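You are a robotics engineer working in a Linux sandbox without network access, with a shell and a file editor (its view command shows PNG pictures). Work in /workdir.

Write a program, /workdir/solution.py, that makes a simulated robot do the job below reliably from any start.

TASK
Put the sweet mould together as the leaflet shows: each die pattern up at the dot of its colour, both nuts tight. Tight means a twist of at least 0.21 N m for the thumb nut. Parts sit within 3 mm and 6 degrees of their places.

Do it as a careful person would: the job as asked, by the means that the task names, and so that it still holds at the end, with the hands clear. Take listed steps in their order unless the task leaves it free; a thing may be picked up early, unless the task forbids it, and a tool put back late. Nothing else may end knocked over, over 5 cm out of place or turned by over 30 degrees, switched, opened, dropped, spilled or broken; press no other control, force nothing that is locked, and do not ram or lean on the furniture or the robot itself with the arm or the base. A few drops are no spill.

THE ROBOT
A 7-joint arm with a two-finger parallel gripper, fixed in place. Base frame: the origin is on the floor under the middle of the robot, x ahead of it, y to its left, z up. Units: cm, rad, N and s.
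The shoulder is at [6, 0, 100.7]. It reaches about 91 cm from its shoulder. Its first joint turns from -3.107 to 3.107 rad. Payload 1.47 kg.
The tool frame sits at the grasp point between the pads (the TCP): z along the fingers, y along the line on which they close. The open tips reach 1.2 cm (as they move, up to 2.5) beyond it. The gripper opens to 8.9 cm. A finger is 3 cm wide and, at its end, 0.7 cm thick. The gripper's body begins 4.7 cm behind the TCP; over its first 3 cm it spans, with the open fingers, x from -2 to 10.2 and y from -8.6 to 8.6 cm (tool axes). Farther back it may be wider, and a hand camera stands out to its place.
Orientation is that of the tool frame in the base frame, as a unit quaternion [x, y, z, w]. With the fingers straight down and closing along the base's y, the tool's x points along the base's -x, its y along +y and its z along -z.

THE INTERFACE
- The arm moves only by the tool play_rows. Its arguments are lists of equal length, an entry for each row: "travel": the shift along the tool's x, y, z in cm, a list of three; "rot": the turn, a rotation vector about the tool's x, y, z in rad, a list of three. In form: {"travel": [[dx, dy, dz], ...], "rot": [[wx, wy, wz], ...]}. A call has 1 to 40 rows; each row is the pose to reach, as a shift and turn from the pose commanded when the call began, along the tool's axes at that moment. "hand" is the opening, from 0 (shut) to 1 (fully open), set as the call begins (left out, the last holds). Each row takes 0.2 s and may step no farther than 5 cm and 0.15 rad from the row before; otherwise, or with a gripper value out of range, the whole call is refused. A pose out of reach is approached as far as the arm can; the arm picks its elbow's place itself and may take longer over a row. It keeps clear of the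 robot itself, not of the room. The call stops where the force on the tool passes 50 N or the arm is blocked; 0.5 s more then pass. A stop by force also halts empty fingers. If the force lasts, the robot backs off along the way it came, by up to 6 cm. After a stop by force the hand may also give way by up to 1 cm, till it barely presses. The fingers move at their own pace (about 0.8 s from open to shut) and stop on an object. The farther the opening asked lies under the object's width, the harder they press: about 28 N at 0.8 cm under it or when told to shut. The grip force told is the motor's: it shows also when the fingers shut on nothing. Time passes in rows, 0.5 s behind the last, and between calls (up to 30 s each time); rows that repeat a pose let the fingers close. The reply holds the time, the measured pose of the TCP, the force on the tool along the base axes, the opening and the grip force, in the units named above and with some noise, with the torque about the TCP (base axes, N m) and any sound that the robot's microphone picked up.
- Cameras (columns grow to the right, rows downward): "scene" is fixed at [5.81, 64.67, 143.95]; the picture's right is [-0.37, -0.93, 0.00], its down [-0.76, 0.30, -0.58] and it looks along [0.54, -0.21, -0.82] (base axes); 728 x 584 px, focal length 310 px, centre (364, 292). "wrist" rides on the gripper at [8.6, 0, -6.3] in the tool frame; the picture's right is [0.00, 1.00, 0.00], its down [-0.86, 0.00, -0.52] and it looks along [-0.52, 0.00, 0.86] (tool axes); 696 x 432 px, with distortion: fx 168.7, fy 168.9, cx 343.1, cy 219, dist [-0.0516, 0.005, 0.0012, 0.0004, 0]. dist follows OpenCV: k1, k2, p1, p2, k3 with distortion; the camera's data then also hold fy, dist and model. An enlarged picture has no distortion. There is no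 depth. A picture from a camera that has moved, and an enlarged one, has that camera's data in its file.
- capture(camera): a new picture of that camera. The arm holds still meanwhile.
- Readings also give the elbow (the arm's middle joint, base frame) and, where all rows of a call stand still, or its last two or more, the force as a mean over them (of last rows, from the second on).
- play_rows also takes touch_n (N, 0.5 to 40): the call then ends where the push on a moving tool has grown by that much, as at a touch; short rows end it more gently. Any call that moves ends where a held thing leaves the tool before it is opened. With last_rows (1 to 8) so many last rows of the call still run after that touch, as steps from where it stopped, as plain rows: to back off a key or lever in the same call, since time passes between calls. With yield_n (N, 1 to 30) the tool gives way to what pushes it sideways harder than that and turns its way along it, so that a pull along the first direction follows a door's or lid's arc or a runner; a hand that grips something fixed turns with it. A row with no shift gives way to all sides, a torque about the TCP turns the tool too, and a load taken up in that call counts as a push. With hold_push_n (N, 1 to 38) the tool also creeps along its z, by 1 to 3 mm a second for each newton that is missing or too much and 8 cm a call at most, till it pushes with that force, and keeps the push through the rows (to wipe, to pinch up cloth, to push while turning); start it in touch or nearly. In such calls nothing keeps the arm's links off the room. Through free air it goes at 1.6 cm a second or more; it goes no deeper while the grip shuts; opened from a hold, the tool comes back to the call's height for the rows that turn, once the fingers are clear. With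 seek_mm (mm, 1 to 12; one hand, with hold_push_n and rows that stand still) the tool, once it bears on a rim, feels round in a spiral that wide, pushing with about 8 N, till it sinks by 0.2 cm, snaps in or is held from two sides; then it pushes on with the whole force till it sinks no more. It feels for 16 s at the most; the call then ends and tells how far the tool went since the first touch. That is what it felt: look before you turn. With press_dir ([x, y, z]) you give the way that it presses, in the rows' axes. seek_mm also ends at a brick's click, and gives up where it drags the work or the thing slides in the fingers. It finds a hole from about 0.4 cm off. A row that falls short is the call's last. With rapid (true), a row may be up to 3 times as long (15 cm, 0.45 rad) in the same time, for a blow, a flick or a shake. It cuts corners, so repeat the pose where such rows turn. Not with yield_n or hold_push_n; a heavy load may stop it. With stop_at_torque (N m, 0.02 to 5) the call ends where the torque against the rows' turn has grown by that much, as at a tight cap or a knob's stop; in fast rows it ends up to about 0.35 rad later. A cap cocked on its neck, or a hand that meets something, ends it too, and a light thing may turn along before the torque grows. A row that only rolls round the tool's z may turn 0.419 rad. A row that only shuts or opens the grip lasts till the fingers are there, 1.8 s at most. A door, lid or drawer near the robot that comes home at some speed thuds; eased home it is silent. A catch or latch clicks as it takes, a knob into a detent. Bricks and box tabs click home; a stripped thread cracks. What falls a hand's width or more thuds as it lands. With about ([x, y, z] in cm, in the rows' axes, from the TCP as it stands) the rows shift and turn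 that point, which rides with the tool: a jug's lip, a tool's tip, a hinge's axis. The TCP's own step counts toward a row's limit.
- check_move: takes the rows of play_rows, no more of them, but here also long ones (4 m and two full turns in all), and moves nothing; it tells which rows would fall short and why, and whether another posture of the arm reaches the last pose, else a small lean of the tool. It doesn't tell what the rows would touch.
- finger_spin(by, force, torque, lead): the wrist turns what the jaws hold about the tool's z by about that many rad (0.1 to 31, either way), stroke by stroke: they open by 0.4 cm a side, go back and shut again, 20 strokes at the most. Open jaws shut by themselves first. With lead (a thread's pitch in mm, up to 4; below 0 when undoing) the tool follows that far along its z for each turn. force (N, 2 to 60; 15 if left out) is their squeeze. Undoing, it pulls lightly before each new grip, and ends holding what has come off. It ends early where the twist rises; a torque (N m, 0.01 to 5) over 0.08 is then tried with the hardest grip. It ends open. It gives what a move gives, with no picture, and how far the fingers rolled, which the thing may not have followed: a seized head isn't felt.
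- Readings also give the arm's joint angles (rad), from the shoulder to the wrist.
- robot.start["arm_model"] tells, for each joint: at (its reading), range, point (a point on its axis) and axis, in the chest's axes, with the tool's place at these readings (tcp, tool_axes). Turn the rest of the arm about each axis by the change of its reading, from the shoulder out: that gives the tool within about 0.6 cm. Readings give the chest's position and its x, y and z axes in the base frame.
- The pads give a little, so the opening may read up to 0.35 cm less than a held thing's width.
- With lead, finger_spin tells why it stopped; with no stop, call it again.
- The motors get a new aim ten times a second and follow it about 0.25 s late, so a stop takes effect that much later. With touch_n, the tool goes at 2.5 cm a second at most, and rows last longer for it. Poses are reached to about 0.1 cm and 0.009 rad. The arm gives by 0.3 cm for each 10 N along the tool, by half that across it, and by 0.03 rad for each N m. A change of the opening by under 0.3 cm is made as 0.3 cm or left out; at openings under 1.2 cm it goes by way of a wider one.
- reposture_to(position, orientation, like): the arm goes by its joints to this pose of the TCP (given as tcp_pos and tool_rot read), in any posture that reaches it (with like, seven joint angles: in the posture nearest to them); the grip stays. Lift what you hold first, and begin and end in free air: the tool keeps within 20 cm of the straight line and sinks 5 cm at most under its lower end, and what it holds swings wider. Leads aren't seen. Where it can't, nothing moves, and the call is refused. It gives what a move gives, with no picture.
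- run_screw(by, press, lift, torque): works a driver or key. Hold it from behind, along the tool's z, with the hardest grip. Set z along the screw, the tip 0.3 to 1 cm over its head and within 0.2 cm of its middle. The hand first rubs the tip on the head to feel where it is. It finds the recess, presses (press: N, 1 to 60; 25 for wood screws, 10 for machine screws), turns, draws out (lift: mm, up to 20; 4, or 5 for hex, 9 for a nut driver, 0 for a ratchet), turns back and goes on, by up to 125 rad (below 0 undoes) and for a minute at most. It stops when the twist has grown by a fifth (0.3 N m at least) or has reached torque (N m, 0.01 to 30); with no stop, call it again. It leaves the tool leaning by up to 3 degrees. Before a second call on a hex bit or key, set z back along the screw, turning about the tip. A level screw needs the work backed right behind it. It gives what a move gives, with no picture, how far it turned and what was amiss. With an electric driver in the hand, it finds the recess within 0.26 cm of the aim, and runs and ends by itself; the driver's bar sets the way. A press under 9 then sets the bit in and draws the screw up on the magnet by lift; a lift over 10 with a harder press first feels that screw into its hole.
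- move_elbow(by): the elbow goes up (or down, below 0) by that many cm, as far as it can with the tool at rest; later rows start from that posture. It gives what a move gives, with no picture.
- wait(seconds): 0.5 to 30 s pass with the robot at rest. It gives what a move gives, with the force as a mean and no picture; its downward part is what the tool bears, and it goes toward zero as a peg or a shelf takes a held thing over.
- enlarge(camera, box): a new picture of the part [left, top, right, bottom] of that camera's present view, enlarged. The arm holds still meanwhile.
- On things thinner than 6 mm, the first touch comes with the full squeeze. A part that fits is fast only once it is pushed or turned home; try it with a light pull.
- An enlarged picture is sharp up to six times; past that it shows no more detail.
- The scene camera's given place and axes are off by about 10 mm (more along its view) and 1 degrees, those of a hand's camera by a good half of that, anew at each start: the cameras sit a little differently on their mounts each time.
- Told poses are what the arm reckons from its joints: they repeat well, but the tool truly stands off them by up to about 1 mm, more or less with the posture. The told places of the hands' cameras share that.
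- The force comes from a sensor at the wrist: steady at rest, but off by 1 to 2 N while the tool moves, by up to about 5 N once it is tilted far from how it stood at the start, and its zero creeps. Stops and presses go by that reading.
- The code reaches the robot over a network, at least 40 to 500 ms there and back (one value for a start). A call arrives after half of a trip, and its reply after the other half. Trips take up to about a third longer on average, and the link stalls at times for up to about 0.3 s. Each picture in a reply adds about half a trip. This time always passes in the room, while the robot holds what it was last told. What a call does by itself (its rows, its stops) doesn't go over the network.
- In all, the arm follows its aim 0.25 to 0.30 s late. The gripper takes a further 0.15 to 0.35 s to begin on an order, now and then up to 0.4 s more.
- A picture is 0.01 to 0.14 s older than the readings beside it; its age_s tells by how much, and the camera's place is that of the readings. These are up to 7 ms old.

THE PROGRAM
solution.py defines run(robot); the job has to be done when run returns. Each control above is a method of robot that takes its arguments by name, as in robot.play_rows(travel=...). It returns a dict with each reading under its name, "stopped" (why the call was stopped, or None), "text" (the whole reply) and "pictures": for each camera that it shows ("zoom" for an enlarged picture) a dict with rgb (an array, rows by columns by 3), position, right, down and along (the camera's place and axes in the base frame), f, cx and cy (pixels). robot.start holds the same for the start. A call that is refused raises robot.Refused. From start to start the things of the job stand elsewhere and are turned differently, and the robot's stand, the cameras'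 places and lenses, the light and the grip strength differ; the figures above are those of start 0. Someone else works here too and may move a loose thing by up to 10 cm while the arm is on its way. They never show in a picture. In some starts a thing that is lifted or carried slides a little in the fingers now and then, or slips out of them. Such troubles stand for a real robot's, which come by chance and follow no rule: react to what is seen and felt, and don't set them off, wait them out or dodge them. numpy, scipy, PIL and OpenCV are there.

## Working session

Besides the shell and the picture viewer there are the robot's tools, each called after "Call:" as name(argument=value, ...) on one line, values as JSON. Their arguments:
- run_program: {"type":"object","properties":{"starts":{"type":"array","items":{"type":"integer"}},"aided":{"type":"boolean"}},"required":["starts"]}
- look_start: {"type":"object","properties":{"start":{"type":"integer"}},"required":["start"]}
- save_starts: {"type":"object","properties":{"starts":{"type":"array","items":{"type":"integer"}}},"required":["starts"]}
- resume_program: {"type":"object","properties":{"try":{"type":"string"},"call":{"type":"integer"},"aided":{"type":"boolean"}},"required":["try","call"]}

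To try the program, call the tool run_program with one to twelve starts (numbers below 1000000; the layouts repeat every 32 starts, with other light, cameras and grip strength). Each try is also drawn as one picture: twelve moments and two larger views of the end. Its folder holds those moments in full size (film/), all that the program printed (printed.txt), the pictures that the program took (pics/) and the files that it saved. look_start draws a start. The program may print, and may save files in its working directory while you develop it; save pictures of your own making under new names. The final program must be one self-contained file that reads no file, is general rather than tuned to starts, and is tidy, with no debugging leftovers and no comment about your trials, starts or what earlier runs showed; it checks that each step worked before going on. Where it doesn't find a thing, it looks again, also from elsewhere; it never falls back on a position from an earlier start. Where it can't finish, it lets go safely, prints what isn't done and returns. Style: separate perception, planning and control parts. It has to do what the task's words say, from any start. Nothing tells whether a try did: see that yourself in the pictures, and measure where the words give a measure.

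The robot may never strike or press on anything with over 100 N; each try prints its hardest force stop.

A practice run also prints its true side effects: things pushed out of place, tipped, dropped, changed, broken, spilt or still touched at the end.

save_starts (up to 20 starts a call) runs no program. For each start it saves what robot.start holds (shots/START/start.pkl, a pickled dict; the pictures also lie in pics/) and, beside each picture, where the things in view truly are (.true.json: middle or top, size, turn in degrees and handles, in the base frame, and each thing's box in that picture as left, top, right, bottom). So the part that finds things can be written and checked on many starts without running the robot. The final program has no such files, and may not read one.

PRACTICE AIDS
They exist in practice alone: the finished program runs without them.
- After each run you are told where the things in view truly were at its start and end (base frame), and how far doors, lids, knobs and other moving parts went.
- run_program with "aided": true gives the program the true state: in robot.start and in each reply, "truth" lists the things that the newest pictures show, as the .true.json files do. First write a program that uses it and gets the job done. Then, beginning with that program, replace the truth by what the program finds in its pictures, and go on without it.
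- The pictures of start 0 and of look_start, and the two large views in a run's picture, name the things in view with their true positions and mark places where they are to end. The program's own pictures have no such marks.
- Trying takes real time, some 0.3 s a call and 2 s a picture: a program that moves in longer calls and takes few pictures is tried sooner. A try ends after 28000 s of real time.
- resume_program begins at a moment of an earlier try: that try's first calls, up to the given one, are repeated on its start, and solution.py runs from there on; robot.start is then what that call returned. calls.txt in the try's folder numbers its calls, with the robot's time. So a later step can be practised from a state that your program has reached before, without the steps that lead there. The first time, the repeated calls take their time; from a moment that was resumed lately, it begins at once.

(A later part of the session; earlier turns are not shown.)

```bash
cd /workdir && cat src/c_planning.py src/d_control.py
```

```text
# =============================================================================
# Planning
# =============================================================================

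ARM_LENGTH, WRIST_OFFSET, HAND_LENGTH = 64.9, 7.6, 24.7
MOST_TWIST = 2.4                # of the wrist, either way from its middle
TRAVEL_HEIGHT = 8.6             # of empty fingers over the table: clear of anything loose
CARRY_GAP = 1.3                 # between a carried part and what it passes over
BOWS = (0, 8, -8, 16, -16, 25, -25)
ALL_ROUND, TWO_WAYS = np.arange(24) * np.pi / 12, (0, np.pi)


class Mishap(Exception):
    """A step didn't work, or there is no way to do it."""


class World:
    """What is known of the table."""

    def __init__(self):
        self.table_z = 74.0     # a first guess; measured when the base is found
        self.base = self.leaflet = None
        self.loose, self.fitted = [], []
        self.footholds = []     # points that are known to be on the table

    def things(self, but=None):
        return [thing for thing in (self.base, self.leaflet, *self.fitted, *self.loose) if thing not in (None, but)]

    def skin(self, but=None):
        return np.vstack([np.zeros((0, 3))] + [thing.skin for thing in self.things(but)])


def tool_rotation(yaw, tilt=0.0):
    """Fingers down and the camera on the side of yaw; tilt swings the fingers to that side."""
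    return turn(yaw * UP) @ np.diag([1.0, -1.0, -1.0]) @ turn((0, tilt, 0))


def grown(boxes, sideways, upright):
    return boxes + np.outer((-1, 1), (sideways, sideways, upright))


def lift_needed(pose, boxes, points):
    """How far boxes at this pose have to rise to be above all the points that they would meet."""
    near = points[np.linalg.norm(points[:, :2] - pose.p[:2], axis=1) < 24]
    return last_exits(pose.undo(near), -pose.R[2], boxes).max(initial=-np.inf)


def room_round(tool, boxes, points):
    """The free width round the hand on its way straight down to this pose; 0 if there is none."""
    return next((gap for gap in (2.5, 1.5, 0.9, 0.5, 0.25) if lift_needed(tool, grown(boxes, gap, 0.05), points) <= 0), 0)


class Hold:
    """A way to hold a part: the pose of the pads' middle on it, and a gap for each finger as it comes down."""

    def __init__(self, pads, width, gap, cost):
        self.tool = pads * Pose((0, 0, PAD_MIDDLE - tip_reach(width)))
        self.width, self.opening, self.cost = width, width + 2 * gap, cost
        self.boxes = np.vstack([finger_boxes(width), hand_boxes(self.opening)])
        self.corners = box_corners(np.vstack([self.boxes, grown(BODY_BOXES, 0.7, 0.7)])).reshape(-1, 3)


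GAPS = ((0.7, 0.0), (0.35, 0.5))                                            # and their costs
ROUND_HOLDS = {DIE: (1.45, 3.6), NUT: (0.47, 2.95), PUSHER: (3.4, 2.4)}     # height of the tips, width
GIRTHS = {DIE: (0.1, 2.7), NUT: (0.5, 1.7), PUSHER: (3.8, 5.2)}             # heights between which it is that wide


def holds_for(shape, tilt=0.0):
    """The holds for an upright part."""
    def pads(x, y, tips):
        return Pose((x, y, max(tips, 0.3 + FINGER_HALF_WIDTH * abs(np.sin(tilt))) + PAD_MIDDLE), tool_rotation(0, tilt))

    if shape is not PLATE:
        tips, width = ROUND_HOLDS[shape]
        return [Hold(pads(0, 0, tips), width, gap, cost) for gap, cost in GAPS]
    across = [Hold(pads(x, 0, 0.9), 2 * PLATE.half_y, gap, cost + 0.3 * abs(x))
              for gap, cost in GAPS for x in (0, -1.5, 1.5, -3, 3)]
    wall = PLATE.half_y - np.sqrt(HOLE_RADIUS ** 2 - FINGER_HALF_WIDTH ** 2)
    by_hole = [Hold(pads(0, side * (PLATE.half_y - wall / 2), 1.8), wall, 0.7, 2.5) for side in (-1, 1)]
    return across + by_hole * (tilt == 0)


def tipped_holds(shape, lean):
    """The holds for a round part that leans so far: across it, or at a pinch by its ends."""
    level, width, holds = leaning(lean, 0).T, ROUND_HOLDS[shape][1], []
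    girth = np.outer(np.arange(*GIRTHS[shape], 0.1), UP)
    for yaw, tilt, along, rise in itertools.product(TWO_WAYS, np.arange(-0.6, 0.95, 0.15), (0, 0.4, -0.4, 0.8, -0.8), (0, 0.4, 0.8)):
        pads = Pose(girth.mean(0) + along * UP + rise * level[:, 2], level @ tool_rotation(yaw, tilt))
        x, _, z = pads.undo(girth).T
        if np.sum((abs(x) < FINGER_HALF_WIDTH - 0.2) & (z < PAD_MIDDLE - 0.2) & (z > -2)) >= 8:
            holds += [Hold(pads, width, gap, cost + 0.5 * abs(along) + rise) for gap, cost in GAPS]
    if abs(lean - np.pi / 2) < 0.25:
        holds += [Hold(Pose(shape.height / 2 * UP, level @ tool_rotation(yaw)), shape.height, 0.7, 3)
                  for yaw in (np.pi / 2, -np.pi / 2)]
    return sorted(holds, key=lambda hold: hold.cost)


class Transfer:
    """How a part gets to its goal: the hold, the tool's pose in the part's frame, and the part's last pose."""

    def __init__(self, hold, grasp, goal):
        self.hold, self.grasp, self.goal = hold, grasp, goal


class Planner:
    def __init__(self, world, shoulder):
        self.world, self.shoulder = world, shoulder
        self.whim, self.dice = 0.0, np.random.default_rng(0)    # varies the choice of holds after a mishap

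    def azimuth(self, point):
        return heading(point - self.shoulder)

    def twist(self, tool):
        """The tool's yaw against the arm's direction: about minus the last joint's angle."""
        return wrap(tool.yaw - self.azimuth(tool.p))

    def reach_left(self, tool):
        wrist = tool.undo(self.shoulder) + HAND_LENGTH * UP
        return ARM_LENGTH - np.hypot(np.hypot(*wrist[:2]) - WRIST_OFFSET, wrist[2])

    def station(self, azimuth, radius):
        """A high pose in which the camera looks straight down at the table."""
        spot = self.shoulder[:2] + radius * np.array([np.cos(azimuth), np.sin(azimuth)])
        return Pose((*spot, self.world.table_z + 30), tool_rotation(azimuth, 0.54))

    def viewpoint(self, target, twist, tilt, distance):
        """A pose, clear of everything and within reach, that has the target ahead of the fingers."""
        rotation = tool_rotation(self.azimuth(target) + twist, tilt)
        tool = Pose(target - distance * rotation[:, 2], rotation)
        while self.reach_left(tool) < 2:
            tool = tool.moved(unit(self.shoulder - tool.p) * (1, 1, 0))
        return tool.moved(max(0, lift_needed(tool, grown(hand_boxes(0), 2.5, 2), self.world.skin())) * UP)

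    def stances(self, part, hold, turns, points):
        """(cost, twist, the part's pose) for each turn of the part in which the hand can come down on it."""
        found = []
        for angle in turns:
            pose = part.about(part.middle, turn(angle * UP) @ part.pose.R).pose
            tool = pose * hold.tool
            twist, reach_left = self.twist(tool), self.reach_left(tool)
            if (abs(twist) < MOST_TWIST and reach_left > (0.7 if len(turns) <= 2 else 1.5)
                    and (room := room_round(tool, hold.boxes, points))):
                camera_out = np.linalg.norm(tool.apply((10, 0, 0)) - self.world.base.pose.p)
                cost = 1 / room + 1 / reach_left + max(0, abs(twist) - 1.9) + 0.01 * camera_out + (np.pi - tool.lean) ** 2
                found.append((cost + self.whim * self.dice.random(), twist, pose))
        return found

    def clears_table(self, pose, hold):
        tool = pose * hold.tool
        return tool.lean > np.pi - 0.95 and tool.apply(hold.corners)[:, 2].min() > self.world.table_z + 0.2

    def best_transfer(self, part, goal, holds, pick_turns, goal_turns):
        points, best = self.world.skin(but=part), (np.inf, None)
        for hold in holds:
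            if hold.cost + 1.3 > best[0] or not self.clears_table(part.pose, hold) or not self.clears_table(goal, hold):
                continue
            picks = self.stances(part, hold, pick_turns, points)
            places = self.stances(part.at(goal), hold, goal_turns, points) if picks else []
            for (pick_cost, pick_twist, pick), (place_cost, place_twist, place) in itertools.product(picks, places):
                cost = hold.cost + pick_cost + place_cost + 0.25 * abs(pick_twist - place_twist)
                if cost < best[0]:
                    turned = part.pose.inverse() * pick
                    best = cost, Transfer(hold, turned * hold.tool, place * turned.inverse())
        return best[1]

    def transfer(self, part, goal):
        """The best way to bring an upright part to the goal, or None."""
        turns = TWO_WAYS if part.shape is PLATE else ALL_ROUND
        return self.best_transfer(part, goal, holds_for(part.shape), turns, TWO_WAYS)

    def free_spots(self, part):
        """Poses on the table with room round them, well within the arm's reach; the nearest first."""
        points, here = self.world.skin(but=part), part.pose.p
        spots = [here + share * (foothold - here) for foothold in self.world.footholds for share in np.arange(0.1, 1, 0.1)]
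        for spot in sorted(spots, key=lambda spot: np.linalg.norm(spot - here)):
            pose = Pose((*spot[:2], self.world.table_z), turn(part.pose.yaw * UP))
            if (self.reach_left(pose * holds_for(part.shape)[0].tool) > 4 and np.linalg.norm(spot - here) > 3
                    and lift_needed(pose, grown(part.shape.box, 2.5, 0), points) <= 0):
                yield pose

    def relocation(self, part):
        """A transfer to a free spot, with the hand leaning as far as it takes; or None."""
        turns = TWO_WAYS if part.shape is PLATE else ALL_ROUND
        for spot in itertools.islice(self.free_spots(part), 0, 12, 3):
            for tilt in (0.3, 0.45, 0.6, -0.3, -0.45):
                if transfer := self.best_transfer(part, spot, holds_for(part.shape, tilt), turns, turns):
                    return transfer
        return None

    def righting(self, part):
        """A transfer that brings a tipped round part to a free spot: so near upright that it will
        stand, if the hand can lean that far, else on its side; or None."""
        lean, holds = part.pose.lean, tipped_holds(part.shape, part.pose.lean)
        pick_turns = (0,) if np.sin(lean) > 0.05 else ALL_ROUND[::3]
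        holds = [hold for hold in holds if self.clears_table(part.pose, hold)]
        spots = list(itertools.islice(self.free_spots(part), 0, 30, 6))
        for left, spot in itertools.product((0, 0.2, 0.4, np.pi / 2, np.pi / 2 + 0.2, np.pi / 2 + 0.45, lean), spots):
            goal = part.about(spot.p, leaning(left, 0))
            goal = goal.pose.moved((self.world.table_z - goal.skin[:, 2].min()) * UP)
            if transfer := self.best_transfer(part, goal, holds, pick_turns, ALL_ROUND[::2]):
                return transfer
        return None

    def over_table(self, points):
        """Whether all these points are over the part of the table that is known."""
        sides = ConvexHull(np.array(self.world.footholds)[:, :2]).equations
        return (points[:, :2] @ sides[:, :2].T + sides[:, 2]).max() < 2.5

    def track(self, start, twist, goal, bows, step):
        """Poses from start, where the wrist has that twist, to goal; bowed to the left near each end."""
        swing = self.twist(goal) - twist + wrap(self.azimuth(goal.p) - self.azimuth(start.p))
        rest = Rotation.from_matrix(turn(-swing * UP) @ goal.R @ start.R.T).as_rotvec()
        left, s = unit(np.cross(UP, goal.p - start.p) + 1e-9), np.linspace(0, 1, 60)[:, None]
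        curve = start.p + s * s * (3 - 2 * s) * (goal.p - start.p) + 3 * s * (1 - s) * ((1 - s) * bows[0] + s * bows[1]) * left
        lengths = np.cumsum(np.linalg.norm(np.diff(curve, axis=0, prepend=curve[:1]), axis=1) + 1e-9)
        count = int(max(lengths[-1] / step, (abs(swing) + np.linalg.norm(rest)) / (0.05 * step))) + 1
        return [Pose([np.interp(share * lengths[-1], lengths, axis) for axis in curve.T],
                     turn(share * swing * UP) @ turn(share * rest) @ start.R) for share in np.linspace(0, 1, count + 1)]

    def route(self, start, twist, goal, opening, load=None):
        """Poses from straight above start to straight above goal, over everything in between.
        A load is kept low, and goes round things rather than over them."""
        points, step = self.world.skin(but=load), 1.5 if load else 2.8
        side, floor = step / 2 + 0.8, self.world.table_z + (0 if load else TRAVEL_HEIGHT - CARRY_GAP)
        bodies = [(ORIGIN, grown(hand_boxes(opening), side, CARRY_GAP))]
        if load:
            in_hand = start.inverse() * load.pose
            bodies.append((in_hand, grown(load.shape.box, side, CARRY_GAP)))

        def least_height(tool):
            return tool.p[2] + max(max(lift_needed(tool * place, boxes, points),
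                                       floor - (tool * place).apply(box_corners(boxes))[..., 2].min())
                                   for place, boxes in bodies)

        def exposure(track):
            """How much the load would pass over, in length times height."""
            poses = [tool * in_hand for tool in track]
            tops = [pose.p[2] + lift_needed(pose, grown(load.shape.box, 0.6, 0), points) for pose in poses]
            return step * np.maximum(np.array(tops) - floor, 0).sum()

        best = np.inf, None
        for bows in sorted(itertools.product(BOWS, BOWS), key=np.linalg.norm):
            cost = 0.15 * np.linalg.norm(bows)
            if cost >= best[0]:
                break
            track = self.track(start, twist, goal, bows, step)
            if load:
                cost += exposure(track) + 200 * (any(bows) and not self.over_table(np.array([tool.p for tool in track])))
            if cost < best[0]:
                least = np.array([least_height(tool) if load else max(least_height(tool), tool.p[2]) for tool in track])
                least = maximum_filter1d(least, 3)
                heights = np.minimum(np.maximum.accumulate(least), np.maximum.accumulate(least[::-1])[::-1])
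                poses = [tool.moved((height - tool.p[2]) * UP) for tool, height in zip(track, heights)]
                cost += heights.max() - max(heights[0], heights[-1])
                if cost < best[0] and min(map(self.reach_left, poses)) > 0:
                    best = cost, poses
        if best[1] is None:
            raise Mishap("there is no free way for the hand")
        return best[1]

    def stroke_range(self, nut, hold):
        """The twists, high and low, between which the hand can turn a nut without meeting anything."""
        points, twists = self.world.skin(but=nut), np.arange(-MOST_TWIST, MOST_TWIST + 0.01, 0.1)
        rooms = np.array([room_round(self.on_nut(nut, hold, twist), hold.boxes, points) for twist in twists])
        for room in (2.5, 1.5, 0.9):
            spans = [(high, low) for high in range(len(twists)) for low in range(max(0, high - 30), high - 11)
                     if rooms[low:high + 1].min() >= room]
            if spans:
                return twists[list(max(spans, key=lambda span: 3 * (span[0] - span[1]) - abs(twists[list(span)]).max()))]
        raise Mishap("there is no room to turn the nut")

    def on_nut(self, nut, hold, twist):
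        return Pose(nut.pose.p, turn((self.azimuth(nut.pose.p) + twist) * UP)) * hold.tool


# =============================================================================
# Control
# =============================================================================

TILES = [(x, y, x + 0.375, y + 0.375) for x in (0.15, 0.47) for y in (0.12, 0.41)]     # shares of the picture


def line(start, end, step, turn_step=0.14):
    """Poses after start up to end, no more than a step apart."""
    shift, rotvec = end.p - start.p, Rotation.from_matrix(end.R @ start.R.T).as_rotvec()
    count = int(max(np.linalg.norm(shift) / step, np.linalg.norm(rotvec) / turn_step)) + 1
    return [start.moved(s * shift, s * rotvec) for s in np.arange(1, count + 1) / count]


class Arm:
    """Moves the tool. Its poses are kept in line with the camera's, which is what bias is for."""

    def __init__(self, robot):
        self.robot, self.reading, self.bias = robot, robot.start, np.zeros(3)
        self.aim = self.pose

    @property
    def pose(self):
        return Pose(self.reading["tcp_pos"] + self.bias, Rotation.from_quat(self.reading["tool_rot"]).as_matrix())

    @property
    def width(self):
        return max(0.0, self.reading["width"])

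    def shift_bias(self, shift):
        self.bias, self.aim = self.bias + shift, self.aim.moved(shift)

    def play(self, poses, opening=None, **options):
        """One call of rows; tells why it was stopped, if it was."""
        rows = [self.aim.inverse() * pose for pose in poses]
        if opening is not None:
            options["hand"] = min(1.0, opening / FULL_OPENING)
        self.reading = self.robot.play_rows(travel=[row.p.tolist() for row in rows],
                                            rot=[Rotation.from_matrix(row.R).as_rotvec().tolist() for row in rows], **options)
        self.aim = self.pose if self.reading["stopped"] else poses[-1]
        return self.reading["stopped"]

    def follow(self, poses, step=4.0, opening=None):
        poses = [self.aim, *poses]
        rows = [row for start, end in zip(poses, poses[1:]) for row in line(start, end, step, 0.145)]
        for calls in np.array_split(np.array(rows), len(rows) // 21 + 1):
            if stop := self.play(calls, opening):
                raise Mishap(f"the arm was stopped: {stop}")
        if np.linalg.norm(self.pose.p - self.aim.p) > 0.8:
            self.aim = self.pose
            raise Mishap("the arm didn't get where it was sent")

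    def settle(self, target):
        """Goes to a pose close by, and makes up for the last tenths of a millimetre."""
        self.follow([target, target], 1.5)
        for _ in range(3):
            error = self.pose.p - target.p
            if np.linalg.norm(error[:2]) < 0.06:
                break
            self.follow(2 * [self.aim.moved(-0.6 * error * (1, 1, 0))])

    def rise(self, height):
        self.follow([self.aim.moved(height * UP)], 2.0)

    def feel_down(self, depth, force, step):
        """Sinks by up to depth; tells why it stopped, if it did."""
        return self.play(line(self.aim, self.aim.moved(-depth * UP), max(step, depth / 39)), touch_n=force)

    def feel_round(self, force):
        """Presses down and circles till what is held sinks into its hole."""
        self.play(20 * [self.aim], hold_push_n=force, seek_mm=3)
        self.aim = self.pose

    def set_opening(self, opening):
        self.play([self.aim], opening)

    def roll(self, angle, step, sink=0.0, **options):
        """Turns the tool clockwise, as seen from above, and sinks as it does."""
        shares = np.linspace(0, 1, int(abs(angle) / step) + 2)[1:]
        return self.play([self.aim.moved(-s * sink * UP, -s * angle * UP) for s in shares], **options)

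    def torque(self, readings=1):
        """The twist on the tool about the vertical, as a mean."""
        values = [self.reading["wrist_torque"][2]]
        for _ in range(readings - 1):
            self.play([self.aim])
            values.append(self.reading["wrist_torque"][2])
        return np.mean(values)


def told_pose(picture):
    axes = np.column_stack([picture["right"], picture["down"], picture["along"]])
    return Pose(picture["position"], Rotation.from_matrix(axes).as_matrix())


class Camera:
    """The camera on the hand. It is told to sit at on_tool, and truly sits at on_tool * mount."""

    def __init__(self, robot, arm):
        self.robot, self.arm, self.lens = robot, arm, robot.start["pictures"]["wrist"]
        self.size = np.array(self.lens["rgb"].shape[1::-1])
        self.on_tool, self.mount = arm.pose.inverse() * told_pose(self.lens), ORIGIN
        self.sightings = []

    def enlarged(self, box):
        picture = self.robot.enlarge(camera="wrist", box=[int(side) for side in box])["pictures"]["zoom"]
        told = told_pose(picture)
        self.sightings.append((self.arm.pose.R, told.p - self.arm.reading["tcp_pos"]))
        self.arm.shift_bias(told.p - self.arm.pose.apply(self.on_tool.p))
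        return View(picture["rgb"], told, self.mount, picture["f"], (picture["cx"] - 0.5, picture["cy"] - 0.5),
                    self.arm.pose, self.arm.width)

    def tiles(self):
        return [self.enlarged(np.tile(self.size, 2) * tile) for tile in TILES]

    def look_at(self, points, margin):
        """A view that takes in these points and a margin round them."""
        lens = self.lens
        local = (self.arm.pose * self.on_tool * self.mount).undo(points)
        depth = np.maximum(local[:, 2:], 2.0)
        flat = np.clip(np.vstack([(local[:, :2] + side * margin) / depth for side in (-1, 1)]), -2, 2)
        square = (flat ** 2).sum(1, keepdims=True)
        flat *= 1 + lens["dist"][0] * square + lens["dist"][1] * square ** 2
        pixels = flat * (lens["f"], lens["fy"]) + (lens["cx"], lens["cy"])
        middle, half = (pixels.max(0) + pixels.min(0)) / 2, np.maximum(np.ptp(pixels, axis=0) / 2, self.size / 12)
        return self.enlarged([*np.clip(middle - half, 0, self.size - 20), *np.clip(middle + half, 20, self.size)])

    def adopt(self, mount):
        """Takes over a calibration, and parts the camera's told place on the tool from the readings' bias."""
        rows = np.vstack([np.hstack([rotation, np.eye(3)]) for rotation, _ in self.sightings])
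        place = np.linalg.lstsq(rows, np.hstack([offset for _, offset in self.sightings]), rcond=None)[0][:3]
        self.on_tool, self.mount = Pose(place, self.on_tool.R), mount
```

```bash
cd /workdir && cat src/e_job.py
```

```text
# =============================================================================
# The job
# =============================================================================

KIT = [(DIE, colour) for colour in HUES] + [(PLATE, None)] + 2 * [(NUT, None)] + 3 * [(PUSHER, None)]
ATTEMPTS = 7
THREAD_PITCH, THREAD_LENGTH = 0.125, 0.75
TIGHT = 0.21                    # N m


class Mover:
    """Takes the hand from place to place along planned routes."""

    def __init__(self, arm, planner):
        self.arm, self.planner = arm, planner

    def route_to(self, goal, opening, load=None):
        by_joint = -self.arm.reading["joint angles"][6]
        twist = by_joint + wrap(self.planner.twist(self.arm.aim) - by_joint)
        return self.planner.route(self.arm.aim, twist, goal, max(opening, self.arm.width), load)

    def go_over(self, goal, opening):
        """Brings the empty hand to the goal, or as close above it as is safe without looking."""
        route = self.route_to(goal, opening)
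        if route[0].p[2] > self.arm.aim.p[2] + 0.5:
            self.arm.follow(route[:1], 2.5)
        self.arm.follow(route[1:], opening=opening)

    def carry_over(self, goal, load):
        route = self.route_to(goal, 0, load)
        self.arm.follow(route[:1], 1.0)
        self.arm.follow(route[1:], 1.6)


class Scout:
    """Looks round, and keeps what is known of the world up to date."""

    def __init__(self, world, planner, mover, camera):
        self.world, self.planner, self.mover, self.camera = world, planner, mover, camera
        self.in_order = None    # an overhead view and the loose parts' places, when they last all stood on the table

    def look_down(self, azimuth, radius=45):
        self.mover.go_over(self.planner.station(azimuth, radius), 0)
        return self.camera.tiles()

    def top_view(self, tiles, table_z):
        return overhead(tiles, table_z, tiles[0].camera.p + 6 * unit((tiles[0].camera.p - self.planner.shoulder) * (1, 1, 0)), 56)

    def find_base(self):
        world, ahead = self.world, self.planner.azimuth(self.mover.arm.pose.p)
        for azimuth in np.clip(ahead + np.array([0, 0.6, -0.6, -1.2, 1.2, 1.8, -1.8]), -2.3, 2.3):
            tiles = self.look_down(azimuth)
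            for table_z in world.table_z + np.array([0, -2, 2, -4, 4, -6.5, 6]):
                if base := find_block(BASE, self.top_view(tiles, table_z), table_z):
                    world.base, world.table_z = base, base.pose.p[2]
                    return
        raise Mishap("the mould's base is nowhere to be seen")

    def measure_base(self):
        """Finds the leaflet, then the base exactly and the camera's mount with it; gives the dots' colours."""
        world, base = self.world, self.world.base
        for offset in (0, 0.3, -0.3):
            tiles = self.look_down(self.planner.azimuth(base.middle) + offset)
            top = self.top_view(tiles, world.table_z)
            locate(base, top, [], 1.5)
            world.leaflet = find_leaflet(top, base, [base])
            if world.leaflet:
                break
        views = [self.camera.look_at(base.skin, 2.5)]
        across = wrap(base.pose.yaw - self.planner.azimuth(base.middle), np.pi)
        side = across if abs(across) > 1 else np.copysign(np.pi / 2, across)
        near, far = sorted(base.pose.apply([(x, 0, BASE.height) for x in STUDS]), key=lambda stud: side * self.planner.azimuth(stud))
        for target, twist, tilt in ((base.middle, side, -0.35), (near, side, 0), (base.middle, 0, 0),
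                                    (far, -side, 0), (base.middle, -side, -0.35)):
            self.mover.go_over(self.planner.viewpoint(target, twist, tilt, 14), 0)
            views.append(self.camera.look_at(base.skin, 2.5))
        if not calibrate(base, views, []):
            raise Mishap("the base can't be measured")
        self.camera.adopt(views[0].mount)
        world.table_z = base.pose.p[2]
        world.footholds += list(base.pose.apply(box_corners(BASE.box)[0, ::2]))
        if world.leaflet:
            for tile in tiles:
                tile.mount = self.camera.mount
            world.leaflet.pose.p[2] = world.table_z
            fit(world.leaflet, tiles, ON_TABLE, [base], (0.7, 0.4, 0.2))
            world.footholds += list(world.leaflet.pose.apply([(-15, 0, 0), (15, 0, 0)]))
        return dot_colours(base, views)

    def missing(self):
        kinds = list(KIT)
        for part in self.world.fitted + self.world.loose:
            kinds.remove(part.kind)
        return kinds

    def survey(self):
        """Finds the parts that stand on the table anew, from as many places as that takes."""
        world, found = self.world, []
        world.loose = []
        fixed, needs_plate = world.things(), (PLATE, None) in self.missing()
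        for count, offset in enumerate((0.3, -0.3, 0, -0.75, 0.75)):
            top = self.top_view(self.look_down(self.planner.azimuth(world.base.middle) + offset), world.table_z)
            plate = needs_plate and find_block(PLATE, top, world.table_z, fixed)
            plates = [plate] if plate else []
            found += plates + find_round_parts(top, world.table_z, fixed + plates)
            world.loose = []
            for part in sorted(found, key=lambda part: -part.score):
                if (part.kind in self.missing() and not overlaps(part, world.loose)
                        and abs(world.base.pose.undo(part.middle)[0]) < 55):
                    world.loose.append(part)
            if count and not self.missing():
                break
        world.footholds += [part.pose.p for part in world.loose]

    def inspect(self, guess, top):
        """Looks at a round part from several sides; gives it as it truly lies, or None."""
        along = wrap(heading(guess.pose.R[:, 2]) - self.planner.azimuth(guess.middle), np.pi)
        views, twists = [top], along + np.pi / 2 * np.arange(-2, 3)
        for twist in twists[abs(twists) < MOST_TWIST]:
            self.mover.go_over(self.planner.viewpoint(guess.middle, twist, -0.15, 13), 0)
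            views.append(self.camera.look_at(guess.skin, 3.5))
        return identify(guess, views, self.world.things(), self.world.table_z)

    def guesses_for(self, kind, top, spots):
        """Where a round part may lie, going by the spots at which the table has changed."""
        world = self.world
        for spot in spots:
            guess = find_stray(Thing(kind[0], ORIGIN, kind[1]), without(top, world.things()), spot, world.table_z)
            if guess.score > 0.4:
                yield guess

    def find_fallen(self, top):
        """Finds out how the round parts lie that have moved since the table was last in order."""
        world, (before, places) = self.world, self.in_order
        moved = [part for part in world.loose
                 if part.shape is not PLATE and np.linalg.norm(places - part.middle, axis=1).min() > 0.5]
        world.loose = [part for part in world.loose if part not in moved]
        world.loose += [part for guess in moved if (part := self.inspect(guess, top))]
        spots = changed_spots(top, before, world.table_z)
        spots = spots[np.linalg.norm(spots - world.base.middle, axis=1) < 45]
        if world.leaflet:
            spots = spots[~hidden(spots, top.camera.p, [world.leaflet])]
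        for kind in self.missing():
            guesses = self.guesses_for(kind, top, spots[:5]) if kind[0] is not PLATE else ()
            found = itertools.chain((self.inspect(guess, top) for guess in guesses), moved)
            if part := next((part for part in found if part and part.kind == kind and not overlaps(part, world.loose)), None):
                world.loose.append(part)

    def refresh(self):
        """Checks from above that the loose parts are where they were, and looks for them again if not."""
        world = self.world
        top = self.top_view(self.look_down(self.planner.azimuth(world.base.middle), 36), world.table_z)
        if self.missing() or not all(locate(part.at(part.pose), top, world.things(but=part), 0.4) for part in world.loose
                                     if share_in_sight(part, top, world.things(but=part)) > 0.6):
            self.survey()
            if self.in_order:
                self.find_fallen(top)
        if not self.missing() and all(abs(part.pose.p[2] - world.table_z) < 0.3 for part in world.loose):
            self.in_order = top, np.array([part.middle for part in world.loose])

    def finds(self, part, reach, leeway):
        """Takes a close look at a loose part, and corrects its pose if it is there within the leeway."""
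        view, seen = self.camera.look_at(part.skin, reach + 0.6), part.at(part.pose)
        found = locate(seen, view, self.world.things(but=part), reach) and np.linalg.norm(seen.middle - part.middle) < leeway
        if found:
            part.pose = seen.pose
        return found

    def measure(self, part):
        """Where a close look shows a part that should be at its pose; None if it doesn't show."""
        view, seen = self.camera.look_at(part.skin, 1.0), part.at(part.pose)
        others = self.world.things(but=part)
        snap(seen, view, np.outer(np.arange(-0.8, 0.81, 0.1), UP), others)
        fit(seen, [view], np.diag([0.01, 0.01, 1, 0, 0, 0.01]), others)
        return seen if is_there(seen, view, others) else None

    def sees_seated(self, part):
        seen = self.measure(part)
        return seen and np.linalg.norm(seen.middle - part.middle) < 0.25


class Fitter:
    """Picks parts up, sets them into their places and screws the nuts down."""

    def __init__(self, robot):
        self.arm, self.world = Arm(robot), World()
        shoulder = np.add(robot.start["chest position"], robot.start["arm_model"]["point"][1])
        self.camera, self.planner = Camera(robot, self.arm), Planner(self.world, shoulder)
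        self.mover = Mover(self.arm, self.planner)
        self.scout = Scout(self.world, self.planner, self.mover, self.camera)
        self.hold = self.held = self.in_hand = None

    def descend_to(self, tool):
        self.arm.settle(tool.moved((self.arm.aim.p[2] - tool.p[2]) * UP))
        if self.arm.feel_down(self.arm.pose.p[2] - tool.p[2], 4, 0.5):
            raise Mishap("the fingers met something on their way down")

    def grip(self, part, hold):
        self.arm.set_opening(0)
        if abs(self.arm.width - hold.width) > 0.5:
            self.arm.set_opening(hold.opening)
            raise Mishap("the fingers didn't get hold of it")
        self.hold, self.held, self.in_hand = hold, part, self.arm.pose.inverse() * part.pose

    def pick(self, part, transfer):
        arm, hold = self.arm, transfer.hold
        self.mover.go_over(part.pose * transfer.grasp, hold.opening)
        for clearance in (lift_needed(part.pose * transfer.grasp, grown(hold.boxes, 3, 0.7), part.skin), 0):
            if not self.scout.finds(part, 1.2, 0.7):
                raise Mishap("it isn't where it was")
            self.descend_to((part.pose * transfer.grasp).moved(clearance * UP))
        self.grip(part, hold)
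        if self.scout.finds(part, 0.5, 0.45):
            self.in_hand = arm.pose.inverse() * part.pose

    def check_grip(self):
        if abs(self.arm.width - self.hold.width) > 0.5:
            raise Mishap("it has slipped")
        self.held.pose = self.arm.pose * self.in_hand

    def line_up(self, goal):
        """Brings the held part straight over the goal, by looking at it."""
        arm, part = self.arm, self.held
        entry = max(0, lift_needed(goal, part.shape.box, self.world.skin(but=part)))
        for _ in range(3):
            view = self.camera.look_at(np.vstack([part.skin, part.at(goal).skin]), 1.5)
            self.check_grip()
            if not locate_in_hand(part, view, self.world.things(but=part)):
                raise Mishap("it can't be made out in the fingers")
            self.in_hand = arm.pose.inverse() * part.pose
            level = np.cross(part.pose.R[:, 2], UP) * (part.pose.lean > 0.02)
            spin = wrap(goal.yaw - part.pose.yaw) * (part.shape is PLATE)
            shift = goal.p + (entry + 0.4) * UP - part.pose.p
            if np.linalg.norm(shift * (1, 1, 0.25)) < 0.09 and abs(spin) < 0.006 and not level.any():
                return
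            arm.settle(part.pose.moved(shift, level + spin * UP) * self.in_hand.inverse())
            self.check_grip()

    def set_down(self, goal):
        """Lowers the held part till it bears, and lets go if it is then at the goal."""
        arm, part = self.arm, self.held
        for _ in range(3):
            self.line_up(goal)
            hover = part.pose.p[2]
            arm.feel_down(hover - goal.p[2] + 0.3, 4, 0.12)
            self.check_grip()
            if part.pose.p[2] - goal.p[2] > 0.15:
                arm.feel_round(10)
                self.check_grip()
            if part.pose.p[2] - goal.p[2] < 0.15:
                arm.set_opening(self.hold.opening)
                part.pose, self.held = goal, None
                return
            arm.rise(hover - part.pose.p[2])
        raise Mishap("it doesn't go into its place")

    def transport(self, part, transfer):
        self.pick(part, transfer)
        self.mover.carry_over(transfer.goal * transfer.grasp, part)
        self.check_grip()
        self.set_down(transfer.goal)

    def seat(self, part, goal):
        """Brings an upright part to the goal, and checks it there; False if the hand has no way to."""
        if np.linalg.norm(part.pose.p - goal.p) < 0.25:
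            part.pose = goal
            self.mover.go_over(self.planner.viewpoint(part.middle, 0, 0, 6), FULL_OPENING)
        elif transfer := self.planner.transfer(part, goal):
            self.transport(part, transfer)
            self.arm.rise(3.5)
        else:
            return False
        if not self.scout.sees_seated(part):
            raise Mishap("it doesn't sit in its place")
        return True

    def put_down(self):
        """Lowers what is held till it bears, and lets go."""
        arm, part, self.held = self.arm, self.held, None
        part.pose = arm.pose * self.in_hand
        arm.feel_down(part.skin[:, 2].min() - self.world.table_z + 0.4, 5, 0.2)
        arm.set_opening(max(arm.width, self.hold.width) + 1.4)

    def turn_up(self, part, transfer):
        """Brings a tipped part to a free spot, where it is looked for anew."""
        self.mover.go_over(part.pose * transfer.grasp, transfer.hold.opening)
        self.descend_to(part.pose * transfer.grasp)
        self.grip(part, transfer.hold)
        self.mover.carry_over(transfer.goal * transfer.grasp, part)
        self.put_down()
        self.world.loose.remove(part)

    def let_go(self):
        """Frees the hand after a mishap: a held part is set down on the table first."""
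        arm, part = self.arm, self.held
        if part and arm.width > 0.5:
            part.pose = arm.pose * self.in_hand
            with suppress(Mishap, StopIteration):
                self.mover.carry_over(next(self.planner.free_spots(part)) * self.in_hand.inverse(), part)
        if part and arm.width > 0.5:
            self.put_down()
        self.held = None

    def install(self, wanted):
        """Brings a part to the pose of wanted; first stands it up or moves it within reach, if need be."""
        world, planner = self.world, self.planner
        for _ in range(5):
            self.scout.refresh()
            parts = sorted((part for part in world.loose if part.kind == wanted.kind),
                           key=lambda part: np.linalg.norm(part.middle - wanted.middle))
            if not parts:
                raise Mishap("it can't be found")
            if tipped := [part for part in world.loose if part.pose.lean > 0.01]:
                if transfer := planner.righting(tipped[0]):
                    self.turn_up(tipped[0], transfer)
                    continue
            for part in parts:
                if part.pose.lean < 0.01 and self.seat(part, wanted.pose):
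                    world.loose.remove(part)
                    world.fitted.append(part)
                    return part
            if parts[0] in tipped or not (transfer := planner.relocation(parts[0])):
                break
            self.transport(parts[0], transfer)
        raise Mishap("the hand can't get at it")

    def grip_nut(self, nut, hold, twist):
        """Grips the nut in line with its stud; gives the torque reading of the free hand."""
        self.arm.roll(self.planner.twist(self.arm.aim) - twist, 0.4)
        self.arm.settle(self.planner.on_nut(nut, hold, twist))
        zero = self.arm.torque(3)
        self.arm.set_opening(0)
        if abs(self.arm.width - hold.width) > 0.4:
            self.arm.set_opening(hold.opening)
            raise Mishap("the nut isn't between the fingers")
        return zero

    def run_down(self, nut, hold, seat, high, low):
        """Turns the nut, stroke by stroke, till it resists."""
        arm = self.arm
        for _ in range(int(60 / (high - low))):
            self.grip_nut(nut, hold, high)
            sink = min(THREAD_PITCH * (high - low) / (2 * np.pi), nut.pose.p[2] - seat.p[2])
            stop = arm.roll(high - low, 0.3, sink, stop_at_torque=0.12)
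            nut.pose = nut.pose.moved(-sink * (high - self.planner.twist(arm.pose)) / (high - low) * UP)
            arm.set_opening(hold.opening)
            if stop:
                return

    def tighten(self, nut, hold, high):
        """Turns the nut on in small steps; gives the twist that it took."""
        zero, twists = self.grip_nut(nut, hold, high), [0, 0]
        while len(twists) < 32 and np.mean(twists[-2:]) < 1.35 * TIGHT:
            self.arm.roll(0.035, 0.1)
            twists.append(self.arm.torque() - zero)
        self.arm.set_opening(hold.opening)
        return np.convolve(twists, (0.5, 0.5), "valid").max()

    def screw_down(self, nut, seat):
        """Screws a nut that sits on its stud down to its seat on the plate, till it is tight."""
        hold = holds_for(NUT)[1]
        high, low = self.planner.stroke_range(nut, hold)
        for margin in (1.15, 1.1, 1.0):
            start = self.planner.on_nut(nut, hold, high)
            self.mover.go_over(start, hold.opening)
            self.descend_to(start)
            self.run_down(nut, hold, seat, high, low)
            twist = self.tighten(nut, hold, high)
            self.arm.rise(3.5)
            if seen := self.scout.measure(nut):
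                nut.pose = nut.pose.moved((max(seen.pose.p[2], seat.p[2]) - nut.pose.p[2]) * UP)
                if nut.pose.p[2] - seat.p[2] < 0.15 and twist > margin * TIGHT:
                    return
        raise Mishap("it doesn't get tight")


class Job:
    """The leaflet's steps in their order, each tried again after a mishap."""

    def __init__(self, robot):
        self.fitter, self.troubles = Fitter(robot), (Mishap, robot.Refused)
        self.world, self.scout = self.fitter.world, self.fitter.scout

    def step(self, name, action, *arguments):
        self.fitter.planner.whim = 0.0
        for attempt in range(ATTEMPTS):
            try:
                return action(*arguments)
            except self.troubles as trouble:
                print(f"{name}: {trouble}")
                with suppress(*self.troubles):
                    self.fitter.let_go()
                self.world.loose, self.fitter.planner.whim = [], 0.4 * attempt
        raise Mishap(f"{name}, and the steps after it")

    def place(self, x, z):
        return self.world.base.pose * Pose((x, 0, z))

    def assemble(self):
        install, floor = self.fitter.install, BASE.height - POCKET_DEPTH
        self.step("finding the base", self.scout.find_base)
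        colours = self.step("measuring the base", self.scout.measure_base)
        for x, colour in zip(POCKETS, colours):
            self.step(f"fitting the {colour} die", install, Thing(DIE, self.place(x, floor), colour))
        self.step("fitting the plate", install, Thing(PLATE, self.place(0, BASE.height)))
        for count, x in enumerate(STUDS, 1):
            seat = self.place(x, BASE.height + PLATE.height)
            nut = self.step(f"putting on thumb nut {count}", install, Thing(NUT, seat.moved(THREAD_LENGTH * UP)))
            self.step(f"tightening thumb nut {count}", self.fitter.screw_down, nut, seat)
        for count, x in enumerate(POCKETS, 1):
            self.step(f"fitting pusher {count}", install, Thing(PUSHER, self.place(x, floor + DIE.height)))

    def withdraw(self):
        planner = self.fitter.planner
        with suppress(*self.troubles):
            self.fitter.mover.go_over(planner.station(planner.azimuth(self.fitter.arm.pose.p), 40), 0)


def run(robot):
    job = Job(robot)
    try:
        job.assemble()
        print("Done: the mould is put together.")
    except Mishap as mishap:
        print(f"Not done: {mishap}.")
    job.withdraw()
```

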